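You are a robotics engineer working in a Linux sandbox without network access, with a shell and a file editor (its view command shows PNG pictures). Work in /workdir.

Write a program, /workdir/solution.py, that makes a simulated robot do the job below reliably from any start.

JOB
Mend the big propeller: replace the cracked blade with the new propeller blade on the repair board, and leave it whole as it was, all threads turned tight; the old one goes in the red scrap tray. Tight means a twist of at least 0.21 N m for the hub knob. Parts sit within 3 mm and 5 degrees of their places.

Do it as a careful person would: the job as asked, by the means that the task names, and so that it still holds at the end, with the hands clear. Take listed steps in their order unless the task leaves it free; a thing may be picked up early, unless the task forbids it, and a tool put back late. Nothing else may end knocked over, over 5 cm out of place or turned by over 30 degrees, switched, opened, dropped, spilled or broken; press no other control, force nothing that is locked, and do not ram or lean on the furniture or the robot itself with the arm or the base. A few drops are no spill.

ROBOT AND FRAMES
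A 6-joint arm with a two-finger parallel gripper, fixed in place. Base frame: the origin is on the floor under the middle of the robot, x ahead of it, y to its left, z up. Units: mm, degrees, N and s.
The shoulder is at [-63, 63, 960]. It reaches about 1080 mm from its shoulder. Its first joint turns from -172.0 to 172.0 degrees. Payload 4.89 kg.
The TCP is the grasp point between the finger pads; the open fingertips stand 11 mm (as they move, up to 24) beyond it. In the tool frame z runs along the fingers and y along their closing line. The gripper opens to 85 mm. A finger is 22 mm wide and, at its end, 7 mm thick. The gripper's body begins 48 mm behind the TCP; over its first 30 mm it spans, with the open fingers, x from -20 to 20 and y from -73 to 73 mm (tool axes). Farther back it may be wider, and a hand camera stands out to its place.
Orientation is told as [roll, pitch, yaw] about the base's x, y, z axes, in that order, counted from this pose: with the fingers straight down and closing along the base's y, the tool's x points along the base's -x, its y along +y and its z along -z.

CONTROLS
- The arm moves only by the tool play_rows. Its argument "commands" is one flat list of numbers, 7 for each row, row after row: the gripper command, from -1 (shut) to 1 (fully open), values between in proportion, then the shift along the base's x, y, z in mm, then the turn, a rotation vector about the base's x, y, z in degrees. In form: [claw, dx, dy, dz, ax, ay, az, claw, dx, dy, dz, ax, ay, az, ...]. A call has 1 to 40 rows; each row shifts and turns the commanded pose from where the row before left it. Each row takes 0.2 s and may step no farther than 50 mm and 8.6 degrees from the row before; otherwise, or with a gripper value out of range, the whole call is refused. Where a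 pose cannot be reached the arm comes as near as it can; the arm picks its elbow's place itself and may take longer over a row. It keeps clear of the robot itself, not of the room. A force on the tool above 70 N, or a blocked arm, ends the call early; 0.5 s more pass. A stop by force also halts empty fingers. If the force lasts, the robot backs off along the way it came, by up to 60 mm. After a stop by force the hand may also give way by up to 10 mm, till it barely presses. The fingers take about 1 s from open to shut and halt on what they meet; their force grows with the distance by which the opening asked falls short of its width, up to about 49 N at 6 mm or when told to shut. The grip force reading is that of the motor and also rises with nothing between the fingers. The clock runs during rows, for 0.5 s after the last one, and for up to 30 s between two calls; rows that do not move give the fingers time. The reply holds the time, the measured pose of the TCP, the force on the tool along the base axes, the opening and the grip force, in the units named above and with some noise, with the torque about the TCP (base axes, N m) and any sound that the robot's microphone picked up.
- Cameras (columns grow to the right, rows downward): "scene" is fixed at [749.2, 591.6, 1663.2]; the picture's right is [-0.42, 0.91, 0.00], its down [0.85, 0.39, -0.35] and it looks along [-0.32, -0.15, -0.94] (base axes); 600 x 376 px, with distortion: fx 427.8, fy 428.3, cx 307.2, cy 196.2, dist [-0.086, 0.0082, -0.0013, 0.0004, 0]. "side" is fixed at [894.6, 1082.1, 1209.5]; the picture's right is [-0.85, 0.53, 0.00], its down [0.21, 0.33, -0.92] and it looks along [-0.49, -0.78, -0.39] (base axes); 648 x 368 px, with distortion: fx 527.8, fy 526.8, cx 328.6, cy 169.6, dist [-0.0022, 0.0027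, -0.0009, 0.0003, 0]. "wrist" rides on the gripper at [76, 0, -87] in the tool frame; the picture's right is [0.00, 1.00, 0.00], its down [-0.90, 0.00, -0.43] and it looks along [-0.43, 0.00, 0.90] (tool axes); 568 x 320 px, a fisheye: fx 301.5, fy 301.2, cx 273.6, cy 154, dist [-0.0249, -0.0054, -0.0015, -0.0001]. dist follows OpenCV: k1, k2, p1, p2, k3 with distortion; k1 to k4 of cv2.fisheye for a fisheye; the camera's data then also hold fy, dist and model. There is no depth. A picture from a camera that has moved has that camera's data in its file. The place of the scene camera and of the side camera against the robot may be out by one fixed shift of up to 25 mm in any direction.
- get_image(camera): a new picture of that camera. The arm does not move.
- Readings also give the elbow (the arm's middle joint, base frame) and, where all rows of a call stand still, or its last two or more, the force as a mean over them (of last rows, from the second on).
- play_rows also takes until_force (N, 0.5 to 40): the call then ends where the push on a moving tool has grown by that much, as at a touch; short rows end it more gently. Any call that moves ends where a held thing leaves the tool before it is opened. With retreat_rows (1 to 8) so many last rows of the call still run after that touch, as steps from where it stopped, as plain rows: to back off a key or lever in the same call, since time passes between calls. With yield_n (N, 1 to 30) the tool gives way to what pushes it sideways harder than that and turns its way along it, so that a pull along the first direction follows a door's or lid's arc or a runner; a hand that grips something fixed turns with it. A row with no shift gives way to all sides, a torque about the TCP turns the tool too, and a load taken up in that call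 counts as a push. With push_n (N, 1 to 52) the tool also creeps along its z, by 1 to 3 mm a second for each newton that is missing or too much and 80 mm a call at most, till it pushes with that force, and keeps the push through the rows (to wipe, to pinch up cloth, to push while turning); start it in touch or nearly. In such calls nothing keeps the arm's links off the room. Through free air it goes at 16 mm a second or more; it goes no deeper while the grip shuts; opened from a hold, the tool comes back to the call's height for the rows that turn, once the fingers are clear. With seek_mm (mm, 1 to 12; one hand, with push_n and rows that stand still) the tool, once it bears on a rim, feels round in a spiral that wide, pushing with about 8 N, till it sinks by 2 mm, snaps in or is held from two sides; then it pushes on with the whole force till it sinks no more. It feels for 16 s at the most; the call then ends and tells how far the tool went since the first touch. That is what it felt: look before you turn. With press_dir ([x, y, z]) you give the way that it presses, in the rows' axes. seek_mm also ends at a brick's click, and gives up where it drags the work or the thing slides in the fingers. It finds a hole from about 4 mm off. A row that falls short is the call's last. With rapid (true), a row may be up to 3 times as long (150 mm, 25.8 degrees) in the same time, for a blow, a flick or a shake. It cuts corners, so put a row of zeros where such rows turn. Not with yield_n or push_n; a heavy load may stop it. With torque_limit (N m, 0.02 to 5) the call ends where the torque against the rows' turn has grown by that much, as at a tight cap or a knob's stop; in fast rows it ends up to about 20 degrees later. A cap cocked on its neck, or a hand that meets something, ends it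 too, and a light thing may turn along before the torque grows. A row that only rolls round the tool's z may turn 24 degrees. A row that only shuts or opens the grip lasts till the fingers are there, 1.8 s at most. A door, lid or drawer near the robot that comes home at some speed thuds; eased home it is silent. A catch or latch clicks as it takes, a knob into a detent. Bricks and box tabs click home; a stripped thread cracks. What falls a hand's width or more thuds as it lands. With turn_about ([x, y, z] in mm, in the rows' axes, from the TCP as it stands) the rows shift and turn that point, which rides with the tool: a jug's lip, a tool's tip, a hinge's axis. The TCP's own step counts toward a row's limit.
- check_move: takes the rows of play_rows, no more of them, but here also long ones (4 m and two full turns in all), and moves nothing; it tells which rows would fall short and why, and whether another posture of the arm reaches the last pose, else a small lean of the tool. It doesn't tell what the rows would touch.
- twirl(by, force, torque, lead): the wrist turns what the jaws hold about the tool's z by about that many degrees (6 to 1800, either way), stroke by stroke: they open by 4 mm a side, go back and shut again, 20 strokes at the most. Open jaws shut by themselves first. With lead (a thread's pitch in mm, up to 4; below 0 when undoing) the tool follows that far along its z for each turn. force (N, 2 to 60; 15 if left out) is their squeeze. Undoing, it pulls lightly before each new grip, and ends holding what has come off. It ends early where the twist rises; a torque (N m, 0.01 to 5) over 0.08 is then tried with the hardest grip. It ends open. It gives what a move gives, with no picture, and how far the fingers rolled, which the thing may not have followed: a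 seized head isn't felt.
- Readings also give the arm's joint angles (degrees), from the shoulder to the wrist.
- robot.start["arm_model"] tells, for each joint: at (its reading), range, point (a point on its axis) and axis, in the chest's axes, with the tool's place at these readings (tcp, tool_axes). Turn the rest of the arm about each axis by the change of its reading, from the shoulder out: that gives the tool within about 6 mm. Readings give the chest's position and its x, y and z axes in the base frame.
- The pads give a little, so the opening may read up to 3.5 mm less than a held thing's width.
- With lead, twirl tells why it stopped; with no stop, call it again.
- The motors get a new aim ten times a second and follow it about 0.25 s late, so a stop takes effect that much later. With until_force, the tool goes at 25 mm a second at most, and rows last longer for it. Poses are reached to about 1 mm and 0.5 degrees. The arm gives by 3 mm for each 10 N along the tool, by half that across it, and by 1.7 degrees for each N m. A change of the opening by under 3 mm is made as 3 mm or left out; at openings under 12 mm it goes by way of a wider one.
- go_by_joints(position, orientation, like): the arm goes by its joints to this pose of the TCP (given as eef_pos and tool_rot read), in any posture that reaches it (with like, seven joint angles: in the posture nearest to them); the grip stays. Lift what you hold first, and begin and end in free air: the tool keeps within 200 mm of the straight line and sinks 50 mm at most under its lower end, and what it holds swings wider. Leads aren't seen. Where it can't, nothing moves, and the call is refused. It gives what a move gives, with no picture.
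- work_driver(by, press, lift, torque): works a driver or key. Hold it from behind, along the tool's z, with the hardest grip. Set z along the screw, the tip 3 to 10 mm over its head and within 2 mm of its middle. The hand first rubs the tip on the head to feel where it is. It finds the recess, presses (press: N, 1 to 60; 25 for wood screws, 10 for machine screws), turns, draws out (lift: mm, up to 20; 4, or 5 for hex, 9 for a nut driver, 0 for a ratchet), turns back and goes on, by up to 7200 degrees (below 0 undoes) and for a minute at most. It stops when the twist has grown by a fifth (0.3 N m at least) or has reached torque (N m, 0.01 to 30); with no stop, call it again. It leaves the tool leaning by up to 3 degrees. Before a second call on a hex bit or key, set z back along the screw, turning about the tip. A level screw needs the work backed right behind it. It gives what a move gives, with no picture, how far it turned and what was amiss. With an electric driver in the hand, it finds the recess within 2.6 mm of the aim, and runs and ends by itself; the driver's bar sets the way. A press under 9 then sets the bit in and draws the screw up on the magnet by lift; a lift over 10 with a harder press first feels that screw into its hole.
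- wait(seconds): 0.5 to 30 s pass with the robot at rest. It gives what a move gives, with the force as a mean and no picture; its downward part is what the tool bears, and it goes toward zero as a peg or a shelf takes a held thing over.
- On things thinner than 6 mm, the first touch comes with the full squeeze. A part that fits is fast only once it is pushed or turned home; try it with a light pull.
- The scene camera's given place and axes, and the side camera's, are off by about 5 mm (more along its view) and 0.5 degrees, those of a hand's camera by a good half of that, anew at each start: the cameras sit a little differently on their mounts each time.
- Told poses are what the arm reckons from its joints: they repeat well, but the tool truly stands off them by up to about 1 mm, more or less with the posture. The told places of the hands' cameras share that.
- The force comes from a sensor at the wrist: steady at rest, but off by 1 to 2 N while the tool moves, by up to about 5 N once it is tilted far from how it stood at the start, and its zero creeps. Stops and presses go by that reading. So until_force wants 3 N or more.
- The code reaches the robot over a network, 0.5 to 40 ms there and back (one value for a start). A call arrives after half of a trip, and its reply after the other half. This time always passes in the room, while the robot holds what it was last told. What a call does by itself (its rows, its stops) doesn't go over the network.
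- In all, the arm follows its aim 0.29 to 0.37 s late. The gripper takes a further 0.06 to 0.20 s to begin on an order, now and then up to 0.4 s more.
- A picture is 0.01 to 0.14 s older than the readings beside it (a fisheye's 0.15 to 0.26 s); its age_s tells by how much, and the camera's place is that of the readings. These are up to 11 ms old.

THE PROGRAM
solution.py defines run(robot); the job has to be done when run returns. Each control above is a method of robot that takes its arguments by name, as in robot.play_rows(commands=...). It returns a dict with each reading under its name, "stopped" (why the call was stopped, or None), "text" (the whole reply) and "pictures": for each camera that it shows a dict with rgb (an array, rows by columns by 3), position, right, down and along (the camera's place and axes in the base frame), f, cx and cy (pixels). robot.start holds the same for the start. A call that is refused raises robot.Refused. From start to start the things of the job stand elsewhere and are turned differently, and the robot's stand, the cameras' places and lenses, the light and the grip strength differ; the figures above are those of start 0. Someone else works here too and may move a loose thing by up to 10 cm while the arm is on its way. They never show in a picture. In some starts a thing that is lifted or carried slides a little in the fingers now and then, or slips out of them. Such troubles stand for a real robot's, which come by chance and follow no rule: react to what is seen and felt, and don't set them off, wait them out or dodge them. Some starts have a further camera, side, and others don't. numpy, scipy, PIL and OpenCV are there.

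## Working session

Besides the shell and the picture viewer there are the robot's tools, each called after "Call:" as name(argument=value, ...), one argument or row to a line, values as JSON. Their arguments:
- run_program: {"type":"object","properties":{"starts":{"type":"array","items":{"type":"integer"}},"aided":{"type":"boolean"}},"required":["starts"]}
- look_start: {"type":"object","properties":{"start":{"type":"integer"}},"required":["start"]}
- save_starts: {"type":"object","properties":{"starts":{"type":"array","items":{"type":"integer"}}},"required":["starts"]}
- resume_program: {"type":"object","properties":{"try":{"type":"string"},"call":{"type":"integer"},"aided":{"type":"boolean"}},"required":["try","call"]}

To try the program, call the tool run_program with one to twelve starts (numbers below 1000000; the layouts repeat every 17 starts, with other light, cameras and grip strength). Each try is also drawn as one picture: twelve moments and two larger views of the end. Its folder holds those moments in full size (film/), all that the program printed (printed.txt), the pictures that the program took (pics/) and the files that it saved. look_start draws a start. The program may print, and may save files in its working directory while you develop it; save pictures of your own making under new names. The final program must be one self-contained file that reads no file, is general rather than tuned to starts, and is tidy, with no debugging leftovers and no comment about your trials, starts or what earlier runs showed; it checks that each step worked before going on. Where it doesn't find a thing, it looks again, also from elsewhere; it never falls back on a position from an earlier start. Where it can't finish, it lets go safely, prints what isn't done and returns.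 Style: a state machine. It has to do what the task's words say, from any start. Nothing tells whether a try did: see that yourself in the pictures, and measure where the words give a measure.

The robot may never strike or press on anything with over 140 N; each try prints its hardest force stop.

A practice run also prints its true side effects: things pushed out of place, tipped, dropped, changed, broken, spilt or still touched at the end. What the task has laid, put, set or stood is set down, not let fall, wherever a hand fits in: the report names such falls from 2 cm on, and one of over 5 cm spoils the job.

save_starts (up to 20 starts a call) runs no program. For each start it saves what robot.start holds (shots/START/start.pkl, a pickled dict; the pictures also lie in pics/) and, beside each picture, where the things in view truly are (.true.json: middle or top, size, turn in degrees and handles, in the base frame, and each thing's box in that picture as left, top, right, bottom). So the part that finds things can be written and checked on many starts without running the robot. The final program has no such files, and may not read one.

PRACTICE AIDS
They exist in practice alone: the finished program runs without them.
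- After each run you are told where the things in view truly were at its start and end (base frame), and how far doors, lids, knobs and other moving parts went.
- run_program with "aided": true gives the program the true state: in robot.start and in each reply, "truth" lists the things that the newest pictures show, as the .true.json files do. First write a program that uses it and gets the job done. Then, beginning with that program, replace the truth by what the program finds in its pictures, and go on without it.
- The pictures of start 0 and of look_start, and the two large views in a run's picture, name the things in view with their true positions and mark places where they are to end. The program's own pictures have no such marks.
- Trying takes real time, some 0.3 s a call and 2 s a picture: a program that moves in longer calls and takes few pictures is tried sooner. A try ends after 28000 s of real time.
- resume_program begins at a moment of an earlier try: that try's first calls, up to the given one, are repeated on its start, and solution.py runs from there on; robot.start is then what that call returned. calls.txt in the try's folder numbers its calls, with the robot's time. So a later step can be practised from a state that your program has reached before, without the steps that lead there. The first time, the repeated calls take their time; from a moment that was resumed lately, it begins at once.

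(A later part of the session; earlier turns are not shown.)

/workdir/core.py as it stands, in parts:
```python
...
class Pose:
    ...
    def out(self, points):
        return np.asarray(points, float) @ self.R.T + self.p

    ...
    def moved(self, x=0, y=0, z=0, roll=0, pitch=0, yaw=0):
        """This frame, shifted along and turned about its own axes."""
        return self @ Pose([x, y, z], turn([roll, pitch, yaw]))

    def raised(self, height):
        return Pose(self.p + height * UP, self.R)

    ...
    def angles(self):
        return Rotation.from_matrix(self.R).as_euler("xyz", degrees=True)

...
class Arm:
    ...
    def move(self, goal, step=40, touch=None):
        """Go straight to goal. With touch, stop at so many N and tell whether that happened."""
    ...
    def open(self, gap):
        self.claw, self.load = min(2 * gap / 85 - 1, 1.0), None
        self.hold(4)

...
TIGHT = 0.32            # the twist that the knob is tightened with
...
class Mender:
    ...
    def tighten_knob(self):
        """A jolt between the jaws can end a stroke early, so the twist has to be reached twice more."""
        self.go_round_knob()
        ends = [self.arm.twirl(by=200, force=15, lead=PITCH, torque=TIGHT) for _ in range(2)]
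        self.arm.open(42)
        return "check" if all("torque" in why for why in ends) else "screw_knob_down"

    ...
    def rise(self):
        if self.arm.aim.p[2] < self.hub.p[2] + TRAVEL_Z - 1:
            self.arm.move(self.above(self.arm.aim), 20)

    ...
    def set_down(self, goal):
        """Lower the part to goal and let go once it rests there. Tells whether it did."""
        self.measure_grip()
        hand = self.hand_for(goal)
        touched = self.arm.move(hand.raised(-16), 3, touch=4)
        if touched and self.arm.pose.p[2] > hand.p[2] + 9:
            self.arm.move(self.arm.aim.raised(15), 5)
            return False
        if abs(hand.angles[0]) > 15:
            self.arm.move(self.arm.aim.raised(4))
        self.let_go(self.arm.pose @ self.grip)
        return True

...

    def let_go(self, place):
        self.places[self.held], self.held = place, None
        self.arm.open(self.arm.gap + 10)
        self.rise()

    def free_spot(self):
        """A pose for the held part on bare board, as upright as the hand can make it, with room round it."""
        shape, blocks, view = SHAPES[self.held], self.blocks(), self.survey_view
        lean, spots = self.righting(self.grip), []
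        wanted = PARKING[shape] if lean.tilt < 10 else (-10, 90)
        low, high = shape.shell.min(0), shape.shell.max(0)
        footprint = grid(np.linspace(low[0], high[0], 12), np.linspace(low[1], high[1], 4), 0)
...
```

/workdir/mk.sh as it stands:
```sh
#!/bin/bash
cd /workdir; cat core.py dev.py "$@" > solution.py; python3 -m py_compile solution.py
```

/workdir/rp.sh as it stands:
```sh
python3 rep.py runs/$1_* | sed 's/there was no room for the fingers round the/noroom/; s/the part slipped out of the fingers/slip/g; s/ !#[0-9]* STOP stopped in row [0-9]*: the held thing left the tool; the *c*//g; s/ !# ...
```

```bash
cd /workdir && python3 - <<'EOF'
s=open('core.py').read()
def R(a,b,n=1):
    global s
    assert s.count(a)==n,(a,s.count(a))
    s=s.replace(a,b)
R('''        if abs(hand.angles[0]) > 15:
            self.arm.move(self.arm.aim.raised(4))
        self.let_go(self.arm.pose @ self.grip)
''','''        self.let_go(self.arm.pose @ self.grip)
''')
R('''    def let_go(self, place):
        self.places[self.held], self.held = place, None
        self.arm.open(self.arm.gap + 10)
        self.rise()
''','''    def let_go(self, place):
        """Open the fingers. A leaning part sinks onto the lower one and tips over as that is drawn out."""
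        width = self.arm.gap
        self.places[self.held], self.held = place, None
        if abs(self.arm.aim.angles[0]) > 15:
            self.arm.move(self.arm.aim.raised(1))
            self.arm.open(width + 4.5)
            self.arm.move(self.arm.aim.moved(z=16), 3)
        self.arm.open(width + 10)
        self.rise()
''')
R('''so the twist has to be reached twice more."""''','''so the twist has to be reached again and again."""''')
R('''torque=TIGHT) for _ in range(2)]''','''torque=TIGHT) for _ in range(3)]''')
R('''"""A jolt between the jaws can end a stroke early, so the twist has to be reached again and again."""''','''"""A jolt between the jaws can end a stroke early, so the twist has to be reached thrice more."""''')
open('core.py','w').write(s)
EOF
awk 'length>110{print NR": "$0}' core.py; cp core.py core_v7.py; ./mk.sh drop.py
```

```text
(no output)
```

Call:
run_program(
  starts=[62,63,64,65,66,67,69,71],
  aided=true,
)

```text
start 62: the program ran to its end; ended at 1041 s after 676 calls; force stops 0; side effects: none; picture: runs/038_start62/film.png
truly, at the start (base frame, mm): propeller blade middle [635.0, 532.0, 812.0], turned 135.0 degrees; propeller blade middle [497.0, 500.0, 778.0], turned -45.0 degrees; hub yoke middle [704.0, 463.0, 820.0], turned -45.0 degrees; hub knob middle [704.0, 463.0, 832.0], turned -45.0 degrees; cracked blade middle [773.0, 394.0, 812.0], turned -45.0 degrees; scrap top [746.0, 251.0, 766.0], turned -45.0 degrees
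truly, at the end (base frame, mm): propeller blade middle [635.0, 533.0, 812.0], turned 135.0 degrees; propeller blade middle [772.0, 395.0, 812.0], turned -45.0 degrees; hub yoke middle [703.0, 464.0, 820.0], turned -45.0 degrees; hub knob middle [703.0, 463.0, 838.0], turned -175.0 degrees; cracked blade middle [748.0, 250.0, 768.0], turned -44.0 degrees; scrap top [746.0, 251.0, 766.0], turned -45.0 degrees; propeller stand middle [703.0, 463.0, 797.0], turned -45.0 degrees; repair board middle [661.0, 421.0, 767.0], turned -45.0 degrees; aisle side small motor middle [787.0, 637.0, 857.0], turned to 0.0 degrees (shut 0.0, open 360.0); aisle side propeller middle [771.0, 644.0, 870.0], turned -45.0 degrees; red scrap tray middle [746.0, 251.0, 775.0], turned -45.0 degrees; outer propeller middle [983.0, 569.0, 870.0], turned -45.0 degrees; outer small motor middle [984.0, 584.0, 857.0], turned to -0.0 degrees (shut 0.0, open 360.0); phone middle [747.0, 781.0, 828.0], turned -48.0 degrees; cream flight battery middle [866.0, 738.0, 881.0], turned -45.0 degrees; battery strap middle [914.0, 725.0, 901.0], turned to -0.0 degrees (shut 0.0, open 150.0)
truly, parts that move: aisle side small motor turns from 0 (shut) to 360 (open) degrees: 0 at the start, 0 to 0 on the way, 0 at the end; outer small motor turns from 0 (shut) to 360 (open) degrees: -0 at the start, -0 to -0 on the way, -0 at the end; battery strap turns from 0 (shut) to 150 (open) degrees: -0 at the start, -0 to -0 on the way, -0 at the end; inner whip aerial turns from 0 (shut) to 75 (open) degrees: -0 at the start, -0 to -0 on the way, -0 at the end; phone power button slides from 0 (shut) to 1 (open) mm: -0 at the start, -0 to -0 on the way, -0 at the end; aisle side heavy motor turns from 0 (shut) to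 360 (open) degrees: 0 at the start, 0 to 0 on the way, 0 at the end; receiver record button slides from 0 (shut) to 1 (open) mm: -0 at the start, -0 to -0 on the way, -0 at the end; receiver channel button slides from 0 (shut) to 1 (open) mm: -0 at the start, -0 to -0 on the way, -0 at the end

start 63: the program ran to its end; ended at 1141 s after 776 calls; force stops 0; side effects: none; picture: runs/038_start63/film.png
truly, at the start (base frame, mm): propeller blade middle [635.0, 674.0, 812.0], turned 135.0 degrees; propeller blade middle [497.0, 642.0, 778.0], turned -45.0 degrees; hub yoke middle [704.0, 605.0, 820.0], turned -45.0 degrees; hub knob middle [704.0, 605.0, 832.0], turned -45.0 degrees; cracked blade middle [773.0, 536.0, 812.0], turned -45.0 degrees; scrap top [746.0, 392.0, 766.0], turned -45.0 degrees
truly, at the end (base frame, mm): propeller blade middle [635.0, 674.0, 812.0], turned 135.0 degrees; propeller blade middle [772.0, 535.0, 812.0], turned -45.0 degrees; hub yoke middle [704.0, 604.0, 820.0], turned -45.0 degrees; hub knob middle [703.0, 604.0, 838.0], turned 101.0 degrees; cracked blade middle [747.0, 392.0, 772.0], turned -45.0 degrees; scrap top [746.0, 392.0, 766.0], turned -45.0 degrees; propeller stand middle [703.0, 604.0, 797.0], turned -45.0 degrees; repair board middle [661.0, 562.0, 767.0], turned -45.0 degrees; lock nut middle [787.0, 778.0, 877.0], turned -45.0 degrees; aisle side small motor middle [787.0, 778.0, 857.0], turned to 0.0 degrees (shut 0.0, open 360.0); aisle side propeller middle [771.0, 785.0, 870.0], turned -45.0 degrees; red scrap tray middle [746.0, 392.0, 775.0], turned -45.0 degrees; outer propeller middle [983.0, 710.0, 870.0], turned -45.0 degrees; outer small motor middle [984.0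, 726.0, 857.0], turned to -0.0 degrees (shut 0.0, open 360.0); phone middle [747.0, 922.0, 828.0], turned -48.0 degrees; cream flight battery middle [866.0, 879.0, 881.0], turned -45.0 degrees
truly, parts that move: aisle side small motor turns from 0 (shut) to 360 (open) degrees: 0 at the start, 0 to 0 on the way, 0 at the end; outer small motor turns from 0 (shut) to 360 (open) degrees: -0 at the start, -0 to -0 on the way, -0 at the end; battery strap turns from 0 (shut) to 150 (open) degrees: -0 at the start, -0 to -0 on the way, -0 at the end; receiver power button slides from 0 (shut) to 1 (open) mm: -0 at the start, -0 to -0 on the way, -0 at the end; receiver search button slides from 0 (shut) to 1 (open) mm: -0 at the start, -0 to -0 on the way, -0 at the end; receiver band button slides from 0 (shut) to 1 (open) mm: -0 at the start, -0 to -0 on the way, -0 at the end; phone power button slides from 0 (shut) to 1 (open) mm: -0 at the start, -0 to -0 on the way, -0 at the end; aisle side heavy motor turns from 0 (shut) to 360 (open) degrees: 0 at the start, 0 to 0 on the way, 0 at the end

start 64: the program ran to its end; ended at 986 s after 679 calls; force stops 0; side effects: none; picture: runs/038_start64/film.png
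truly, at the start (base frame, mm): propeller blade middle [599.0, 568.0, 812.0], turned 135.0 degrees; propeller blade middle [461.0, 536.0, 778.0], turned -45.0 degrees; hub yoke middle [668.0, 499.0, 820.0], turned -45.0 degrees; hub knob middle [668.0, 499.0, 832.0], turned -45.0 degrees; cracked blade middle [737.0, 430.0, 812.0], turned -45.0 degrees; scrap top [711.0, 287.0, 766.0], turned -45.0 degrees; repair board middle [626.0, 456.0, 767.0], turned -45.0 degrees
truly, at the end (base frame, mm): propeller blade middle [599.0, 568.0, 812.0], turned 134.0 degrees; propeller blade middle [736.0, 430.0, 812.0], turned -45.0 degrees; hub yoke middle [668.0, 499.0, 820.0], turned -45.0 degrees; hub knob middle [668.0, 499.0, 838.0], turned -95.0 degrees; cracked blade middle [710.0, 297.0, 772.0], turned -43.0 degrees; scrap top [710.0, 287.0, 766.0], turned -45.0 degrees; propeller stand middle [668.0, 499.0, 797.0], turned -45.0 degrees; repair board middle [626.0, 456.0, 767.0], turned -45.0 degrees; lock nut middle [751.0, 673.0, 877.0], turned -45.0 degrees; aisle side small motor middle [751.0, 673.0, 857.0], turned to 0.0 degrees (shut 0.0, open 360.0); aisle side propeller middle [735.0, 680.0, 870.0], turned -45.0 degrees; red scrap tray middle [710.0, 287.0, 775.0], turned -45.0 degrees; lock nut middle [948.0, 620.0, 877.0], turned -45.0 degrees; outer propeller middle [948.0, 604.0, 870.0], turned -45.0 degrees; outer small motor middle [948.0, 620.0, 857.0], turned to -0.0 degrees (shut 0.0, open 360.0); phone middle [711.0, 816.0, 828.0], turned -48.0 degrees
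truly, parts that move: aisle side small motor turns from 0 (shut) to 360 (open) degrees: 0 at the start, 0 to 0 on the way, 0 at the end; outer small motor turns from 0 (shut) to 360 (open) degrees: -0 at the start, -0 to -0 on the way, -0 at the end; battery strap turns from 0 (shut) to 150 (open) degrees: -0 at the start, -0 to -0 on the way, -0 at the end; phone stand turns from 0 (shut) to 44 (open) degrees: 44 at the start, 44 to 44 on the way, 44 at the end; receiver power button slides from 0 (shut) to 1 (open) mm: -0 at the start, -0 to -0 on the way, -0 at the end; receiver search button slides from 0 (shut) to 1 (open) mm: -0 at the start, -0 to -0 on the way, -0 at the end; phone power button slides from 0 (shut) to 1 (open) mm: -0 at the start, -0 to -0 on the way, -0 at the end; aisle side heavy motor turns from 0 (shut) to 360 (open) degrees: 0 at the start, 0 to 0 on the way, 0 at the end

start 65: the program ran to its end; ended at 1154 s after 792 calls; force stops 0; side effects: none; picture: runs/038_start65/film.png
truly, at the start (base frame, mm): propeller blade middle [635.0, 674.0, 812.0], turned 135.0 degrees; propeller blade middle [497.0, 642.0, 778.0], turned -45.0 degrees; hub yoke middle [704.0, 605.0, 820.0], turned -45.0 degrees; hub knob middle [704.0, 605.0, 832.0], turned -45.0 degrees; cracked blade middle [773.0, 536.0, 812.0], turned -45.0 degrees; scrap top [746.0, 392.0, 766.0], turned -45.0 degrees
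truly, at the end (base frame, mm): propeller blade middle [635.0, 674.0, 812.0], turned 134.0 degrees; propeller blade middle [772.0, 536.0, 812.0], turned -45.0 degrees; hub yoke middle [703.0, 604.0, 820.0], turned -45.0 degrees; hub knob middle [703.0, 605.0, 838.0], turned 10.0 degrees; cracked blade middle [745.0, 392.0, 772.0], turned -45.0 degrees; scrap top [746.0, 392.0, 766.0], turned -45.0 degrees; propeller stand middle [703.0, 605.0, 797.0], turned -45.0 degrees; repair board middle [661.0, 562.0, 767.0], turned -45.0 degrees; aisle side small motor middle [787.0, 778.0, 857.0], turned to 0.0 degrees (shut 0.0, open 360.0); aisle side propeller middle [771.0, 785.0, 870.0], turned -45.0 degrees; red scrap tray middle [746.0, 392.0, 775.0], turned -45.0 degrees; outer propeller middle [983.0, 710.0, 870.0], turned -45.0 degrees; outer small motor middle [984.0, 726.0, 857.0], turned to -0.0 degrees (shut 0.0, open 360.0); phone middle [747.0, 922.0, 828.0], turned -48.0 degrees; cream flight battery middle [866.0, 879.0, 881.0], turned -45.0 degrees; battery strap middle [914.0, 866.0, 901.0], turned to -0.0 degrees (shut 0.0, open 150.0)
truly, parts that move: aisle side small motor turns from 0 (shut) to 360 (open) degrees: 0 at the start, 0 to 0 on the way, 0 at the end; outer small motor turns from 0 (shut) to 360 (open) degrees: -0 at the start, -0 to -0 on the way, -0 at the end; battery strap turns from 0 (shut) to 150 (open) degrees: -0 at the start, -0 to -0 on the way, -0 at the end; phone stand turns from 0 (shut) to 44 (open) degrees: 44 at the start, 44 to 44 on the way, 44 at the end; receiver power button slides from 0 (shut) to 1 (open) mm: -0 at the start, -0 to -0 on the way, -0 at the end; receiver search button slides from 0 (shut) to 1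 (open) mm: -0 at the start, -0 to -0 on the way, -0 at the end; phone power button slides from 0 (shut) to 1 (open) mm: -0 at the start, -0 to -0 on the way, -0 at the end; aisle side heavy motor turns from 0 (shut) to 360 (open) degrees: 0 at the start, 0 to 0 on the way, 0 at the end

start 66: the program ran to its end; ended at 1311 s after 879 calls; force stops 0; side effects: none; picture: runs/038_start66/film.png
truly, at the start (base frame, mm): propeller blade middle [599.0, 568.0, 812.0], turned 135.0 degrees; propeller blade middle [461.0, 536.0, 778.0], turned -45.0 degrees; hub yoke middle [668.0, 499.0, 820.0], turned -45.0 degrees; hub knob middle [668.0, 499.0, 832.0], turned -45.0 degrees; cracked blade middle [737.0, 430.0, 812.0], turned -45.0 degrees; scrap top [711.0, 287.0, 766.0], turned -45.0 degrees
truly, at the end (base frame, mm): propeller blade middle [600.0, 569.0, 812.0], turned 134.0 degrees; propeller blade middle [737.0, 430.0, 812.0], turned -45.0 degrees; hub yoke middle [669.0, 498.0, 820.0], turned -45.0 degrees; hub knob middle [669.0, 499.0, 838.0], turned 77.0 degrees; cracked blade middle [712.0, 286.0, 768.0], turned -45.0 degrees; scrap top [711.0, 287.0, 766.0], turned -45.0 degrees; propeller stand middle [669.0, 499.0, 797.0], turned -45.0 degrees; repair board middle [626.0, 456.0, 767.0], turned -45.0 degrees; lock nut middle [751.0, 673.0, 877.0], turned -45.0 degrees; aisle side small motor middle [751.0, 673.0, 857.0], turned to 0.0 degrees (shut 0.0, open 360.0); aisle side propeller middle [735.0, 680.0, 870.0], turned -45.0 degrees; red scrap tray middle [711.0, 287.0, 775.0], turned -45.0 degrees; outer propeller middle [948.0, 604.0, 870.0], turned -45.0 degrees; outer small motor middle [948.0, 620.0,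 857.0], turned to -0.0 degrees (shut 0.0, open 360.0); phone middle [711.0, 816.0, 828.0], turned -48.0 degrees; cream flight battery middle [830.0, 774.0, 881.0], turned -45.0 degrees
truly, parts that move: aisle side small motor turns from 0 (shut) to 360 (open) degrees: 0 at the start, 0 to 0 on the way, 0 at the end; outer small motor turns from 0 (shut) to 360 (open) degrees: -0 at the start, -0 to -0 on the way, -0 at the end; battery strap turns from 0 (shut) to 150 (open) degrees: -0 at the start, -0 to -0 on the way, -0 at the end; phone stand turns from 0 (shut) to 44 (open) degrees: 44 at the start, 44 to 44 on the way, 44 at the end; receiver power button slides from 0 (shut) to 1 (open) mm: -0 at the start, -0 to -0 on the way, -0 at the end; receiver search button slides from 0 (shut) to 1 (open) mm: -0 at the start, -0 to -0 on the way, -0 at the end; phone power button slides from 0 (shut) to 1 (open) mm: -0 at the start, -0 to -0 on the way, -0 at the end; receiver record button slides from 0 (shut) to 1 (open) mm: -0 at the start, -0 to -0 on the way, -0 at the end

start 67: the program ran to its end; ended at 1147 s after 800 calls; force stops 0; side effects: none; picture: runs/038_start67/film.png
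truly, at the start (base frame, mm): propeller blade middle [599.0, 567.0, 812.0], turned 135.0 degrees; propeller blade middle [461.0, 536.0, 778.0], turned -45.0 degrees; hub yoke middle [668.0, 499.0, 820.0], turned -45.0 degrees; hub knob middle [668.0, 499.0, 832.0], turned -45.0 degrees; cracked blade middle [737.0, 430.0, 812.0], turned -45.0 degrees; scrap top [711.0, 286.0, 766.0], turned -45.0 degrees; red scrap tray middle [711.0, 286.0, 775.0], turned -45.0 degrees
truly, at the end (base frame, mm): propeller blade middle [600.0, 567.0, 812.0], turned 134.0 degrees; propeller blade middle [737.0, 429.0, 812.0], turned -45.0 degrees; hub yoke middle [668.0, 498.0, 820.0], turned -45.0 degrees; hub knob middle [668.0, 498.0, 838.0], turned 117.0 degrees; cracked blade middle [712.0, 283.0, 768.0], turned -45.0 degrees; scrap top [711.0, 286.0, 766.0], turned -45.0 degrees; propeller stand middle [668.0, 498.0, 797.0], turned -45.0 degrees; repair board middle [626.0, 456.0, 767.0], turned -45.0 degrees; lock nut middle [751.0, 672.0, 877.0], turned -45.0 degrees; aisle side small motor middle [751.0, 672.0, 857.0], turned to 0.0 degrees (shut 0.0, open 360.0); aisle side propeller middle [736.0, 679.0, 870.0], turned -45.0 degrees; red scrap tray middle [711.0, 286.0, 775.0], turned -45.0 degrees; phone middle [711.0, 816.0, 828.0], turned -48.0 degrees; cream flight battery middle [830.0, 773.0, 881.0], turned -45.0 degrees; long-legged drone middle [882.0, 766.0, 828.0], turned -45.0 degrees; marker sheet middle [675.0, 834.0, 753.0], its own corners [[521.0, 931.0, 753.0], [634.0, 657.0, 753.0], [828.0, 737.0, 753.0], [715.0, 1011.0, 754.0]], 100% lying open
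truly, parts that move: aisle side small motor turns from 0 (shut) to 360 (open) degrees: 0 at the start, 0 to 0 on the way, 0 at the end; outer small motor turns from 0 (shut) to 360 (open) degrees: -0 at the start, -0 to -0 on the way, -0 at the end; phone stand turns from 0 (shut) to 44 (open) degrees: 44 at the start, 44 to 44 on the way, 44 at the end; receiver band button slides from 0 (shut) to 1 (open) mm: -0 at the start, -0 to -0 on the way, -0 at the end; receiver channel button slides from 0 (shut) to 1 (open) mm: -0 at the start, -0 to -0 on the way, -0 at the end; phone power button slides from 0 (shut) to 1 (open) mm: -0 at the start, -0 to -0 on the way, -0 at the end; aisle side heavy motor turns from 0 (shut) to 360 (open) degrees: 0 at the start, 0 to 0 on the way, 0 at the end

start 69: the program ran to its end; ended at 854 s after 560 calls; force stops 0; side effects: none; picture: runs/038_start69/film.png
truly, at the start (base frame, mm): propeller blade middle [670.0, 568.0, 812.0], turned 135.0 degrees; propeller blade middle [532.0, 536.0, 778.0], turned -45.0 degrees; hub yoke middle [739.0, 499.0, 820.0], turned -45.0 degrees; hub knob middle [739.0, 499.0, 832.0], turned -45.0 degrees; cracked blade middle [808.0, 430.0, 812.0], turned -45.0 degrees; scrap top [781.0, 287.0, 766.0], turned -45.0 degrees
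truly, at the end (base frame, mm): propeller blade middle [670.0, 568.0, 812.0], turned 134.0 degrees; propeller blade middle [808.0, 429.0, 812.0], turned -45.0 degrees; hub yoke middle [739.0, 498.0, 820.0], turned 135.0 degrees; hub knob middle [739.0, 499.0, 838.0], turned -82.0 degrees; cracked blade middle [782.0, 286.0, 772.0], turned -45.0 degrees; scrap top [781.0, 286.0, 766.0], turned -45.0 degrees; propeller stand middle [739.0, 499.0, 797.0], turned -45.0 degrees; repair board middle [696.0, 456.0, 767.0], turned -45.0 degrees; aisle side small motor middle [822.0, 673.0, 857.0], turned to 0.0 degrees (shut 0.0, open 360.0); aisle side propeller middle [806.0, 680.0, 870.0], turned -45.0 degrees; red scrap tray middle [781.0, 286.0, 775.0], turned -45.0 degrees; outer propeller middle [1019.0, 604.0, 870.0], turned -45.0 degrees; outer small motor middle [1019.0, 620.0, 857.0], turned to -0.0 degrees (shut 0.0, open 360.0); phone middle [782.0, 816.0, 828.0], turned -48.0 degrees; cream flight battery middle [901.0, 774.0, 881.0], turned -45.0 degrees; battery strap middle [949.0, 761.0, 901.0], turned to -0.0 degrees (shut 0.0, open 150.0)
truly, parts that move: aisle side small motor turns from 0 (shut) to 360 (open) degrees: 0 at the start, 0 to 0 on the way, 0 at the end; outer small motor turns from 0 (shut) to 360 (open) degrees: -0 at the start, -0 to -0 on the way, -0 at the end; battery strap turns from 0 (shut) to 150 (open) degrees: -0 at the start, -0 to -0 on the way, -0 at the end; phone stand turns from 0 (shut) to 44 (open) degrees: 44 at the start, 44 to 44 on the way, 44 at the end; phone power button slides from 0 (shut) to 1 (open) mm: -0 at the start, -0 to -0 on the way, -0 at the end; aisle side heavy motor turns from 0 (shut) to 360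 (open) degrees: 0 at the start, 0 to 0 on the way, 0 at the end; receiver record button slides from 0 (shut) to 1 (open) mm: -0 at the start, -0 to -0 on the way, -0 at the end; receiver channel button slides from 0 (shut) to 1 (open) mm: -0 at the start, -0 to -0 on the way, -0 at the end

start 71: the program ran to its end; ended at 1810 s after 1203 calls; force stops 0; side effects: none; picture: runs/038_start71/film.png
truly, at the start (base frame, mm): propeller blade middle [705.0, 603.0, 812.0], turned 135.0 degrees; propeller blade middle [567.0, 571.0, 778.0], turned -45.0 degrees; hub yoke middle [774.0, 534.0, 820.0], turned -45.0 degrees; hub knob middle [774.0, 534.0, 832.0], turned -45.0 degrees; cracked blade middle [843.0, 465.0, 812.0], turned -45.0 degrees; scrap top [817.0, 322.0, 766.0], turned -45.0 degrees
truly, at the end (base frame, mm): propeller blade middle [706.0, 604.0, 812.0], turned 134.0 degrees; propeller blade middle [842.0, 465.0, 810.0], turned -45.0 degrees; hub yoke middle [774.0, 534.0, 821.0], turned -45.0 degrees; hub knob middle [774.0, 534.0, 838.0], turned -167.0 degrees; cracked blade middle [819.0, 322.0, 768.0], turned -44.0 degrees; scrap top [817.0, 322.0, 766.0], turned -45.0 degrees; propeller stand middle [774.0, 534.0, 797.0], turned -45.0 degrees; repair board middle [732.0, 492.0, 767.0], turned -45.0 degrees; aisle side small motor middle [857.0, 708.0, 857.0], turned to 0.0 degrees (shut 0.0, open 360.0); aisle side propeller middle [841.0, 715.0, 870.0], turned -45.0 degrees; red scrap tray middle [817.0, 322.0, 775.0], turned -45.0 degrees; lock nut middle [1054.0, 655.0, 877.0], turned -45.0 degrees; outer propeller middle [1054.0, 640.0, 870.0], turned -45.0 degrees; outer small motor middle [1054.0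, 655.0, 857.0], turned to -0.0 degrees (shut 0.0, open 360.0); phone middle [817.0, 852.0, 828.0], turned -48.0 degrees; cream flight battery middle [936.0, 809.0, 881.0], turned -45.0 degrees
truly, parts that move: aisle side small motor turns from 0 (shut) to 360 (open) degrees: 0 at the start, 0 to 0 on the way, 0 at the end; outer small motor turns from 0 (shut) to 360 (open) degrees: -0 at the start, -0 to -0 on the way, -0 at the end; battery strap turns from 0 (shut) to 150 (open) degrees: -0 at the start, -0 to -0 on the way, -0 at the end; phone stand turns from 0 (shut) to 44 (open) degrees: 44 at the start, 44 to 44 on the way, 44 at the end; receiver power button slides from 0 (shut) to 1 (open) mm: -0 at the start, -0 to -0 on the way, -0 at the end; receiver search button slides from 0 (shut) to 1 (open) mm: -0 at the start, -0 to -0 on the way, -0 at the end; phone power button slides from 0 (shut) to 1 (open) mm: -0 at the start, -0 to -0 on the way, -0 at the end; aisle side heavy motor turns from 0 (shut) to 360 (open) degrees: 0 at the start, 0 to 0 on the way, 0 at the end
```

```bash
cd /workdir && cp core.py solution.py; bash rp.sh 038
```

```text
038_start62: o !unscrew_knob: slip #113 knob>[-1,-90,-51] y-129 t0 #182 yoke>[-2,-41,-54] y-2 t0 #227 yoke>[-10,-99,-54] y0 t0 #281 cracked>[97,0,-8] y0 t0 #310 cracked>[96,-52,-54] y12 t172 #381 new>[-153,-117,-42] y1 t5 #410 new>[-88,-100,-52] y-7 t0 #549 knob>[21,-107,-51] y-132 t0 #579 knob>[3,-79,-51] y148 t180
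038_start63:  #85 knob>[0,1,19] y53 t0 #109 knob>[0,-55,-50] y148 t180 #224 yoke>[0,1,1] y0 t0 #265 yoke>[1,0,1] y0 t0 #325 cracked>[100,-6,-4] y0 t11 #354 cracked>[98,-49,-51] y8 t0 #427 new>[-137,-115,-40] y0 t9 !fit_blade: the new blade is no longer where it was !fit_blade: slip #508 new>[-29,-90,-51] y0 t0 #578 yoke>[-31,-141,-53] y0 t0 #607 yoke>[-29,-138,-53] y0 t0 #709 knob>[2,-75,-50] y56 t0 #739 knob>[-2,-39,-50] y59 t0
038_start64:  #85 knob>[-38,-135,-46] y-103 t90 #165 knob>[12,-114,-52] y55 t0 #226 yoke>[0,0,-1] y0 t0 #252 yoke>[0,-49,-55] y3 t0 #305 cracked>[93,-53,-51] y14 t1 #334 cracked>[172,-113,-49] y2 t0 #377 new>[87,-44,-53] y-5 t0 !fit_blade: noroom new b #442 new>[93,-58,-53] y15 t0 #514 yoke>[-1,-39,-55] y-2 t0 #575 yoke>[-1,0,-1] y0 t0 #613 knob>[-1,-70,-52] y56 t0 #643 knob>[-2,-69,-52] y84 t0
038_start65:  #85 knob>[0,-138,-52] y-51 t180 #167 knob>[0,-100,-52] y-126 t0 #228 yoke>[0,1,-1] y0 t0 #254 yoke>[0,-35,-50] y0 t90 #328 cracked>[97,0,-9] y0 t0 #357 cracked>[89,-43,-51] y3 t1 !scrap_blade: noroom cra !scrap_blade: f.not get round the cracked blade #558 new>[-72,-97,-53] y-1 t0 #614 new>[-11,-79,-39] y0 t9 #686 yoke>[0,-70,-55] y1 t180 #715 yoke>[0,-70,-55] y1 t180
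038_start66:  #85 knob>[3,-68,-51] y-47 t180 #200 yoke>[1,-1,0] y0 t0 #226 yoke>[0,-61,-54] y0 t0 #309 cracked>[94,-58,-52] y13 t0 #338 cracked>[89,-48,-56] y6 t167 !scrap_blade: noroom cra !scrap_blade: f.not get round the cracked blade !scrap_blade: there was no room for the fingers round the cra !scrap_blade: f.not get round the cracked blade !scrap_blade: there was no room for the fingers round the cra !scrap_blade: f.not get round the cracked blade !scrap_blade: there was no room for the fingers round the cra !scrap_blade: f.not get round the cracked blade !scrap_blade: there was no room for the fingers round the cra !scrap_blade: f.not get round the cracked blade !scrap_blade: there was no room for the fingers round the cra #714 yoke>[-30,-142,-54] y0 t0 #743 yoke>[-28,-137,-54] y0 t0 #813 knob>[36,-136,-51] y-88 t0 #843 knob>[-1,-70,-51] y-87 t0
038_start67:  #84 knob>[0,-63,-52] y56 t0 #117 knob>[19,-101,-52] y87 t0 #178 yoke>[0,-41,-55] y-2 t0 #228 yoke>[-10,-93,-55] y0 t0 #286 cracked>[100,-47,-57] y-5 t167 !scrap_blade: noroom cra !scrap_blade: f.not get round the cracked blade !scrap_blade: there was no room for the fingers round the cra !scrap_blade: f.not get round the cracked blade !scrap_blade: there was no room for the fingers round the cra #526 new>[60,-66,-53] y12 t0 #557 new>[92,-55,-53] y13 t0 #629 yoke>[0,-61,-55] y0 t0 #659 yoke>[1,-63,-55] y0 t0 #730 knob>[2,-39,-46] y0 t90 #764 knob>[-1,-101,-52] y-17 t0
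038_start69:  #84 knob>[0,-55,-52] y44 t0 #113 knob>[0,-55,-52] y44 t0 #174 yoke>[-1,-37,-50] y0 t90 #256 cracked>[89,-44,-53] y-5 t0 !scrap_blade: noroom cra #353 new>[94,-51,-53] y10 t0 #383 new>[93,-56,-53] y12 t0 #495 knob>[27,-122,-52] y115 t0 #524 knob>[0,-71,-52] y110 t0
038_start71:  #87 knob>[1,0,18] y42 t0 #149 yoke>[1,-57,-54] y0 t0 #230 cracked>[104,-51,-56] y2 t167 !scrap_blade: noroom cra !scrap_blade: slip !scrap_blade: there was no room for the fingers round the cra #547 cracked>[11,-55,-56] y16 t167 !scrap_blade: noroom cra #839 new>[96,-44,-54] y3 t172 !fit_blade: noroom new b !fit_blade: there is no free place on the board !clearing the hand: there is no free place on the board !fit_blade: there is no free place on the board !clearing the hand: there is no free place on the board #972 new>[110,-59,-56] y9 t167 !fit_blade: slip #1109 knob>[20,-105,-51] y-23 t0 #1139 knob>[0,-39,-51] y-34 t0
```

```bash
cd /workdir && wc -l core.py && cmp core.py solution.py; ls
```

```text
1530 core.py
__pycache__
core.py
core_v2.py
core_v3.py
core_v4.py
core_v5.py
core_v6.py
core_v7.py
dev.py
drop.py
end.py
exp.py
geo.py
lg.sh
lib.py
meas.py
mk.sh
mkres.py
mont.py
pics
rep.py
res.py
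rp.sh
runs
shots
show.py
skew.py
solution.py
start0
stop.py
t1.py
t10.py
t11.py
t12.py
t2.py
t3.py
t4.py
t5.py
t6.py
t7.py
t8.py
t9.py
v
vis.py
```

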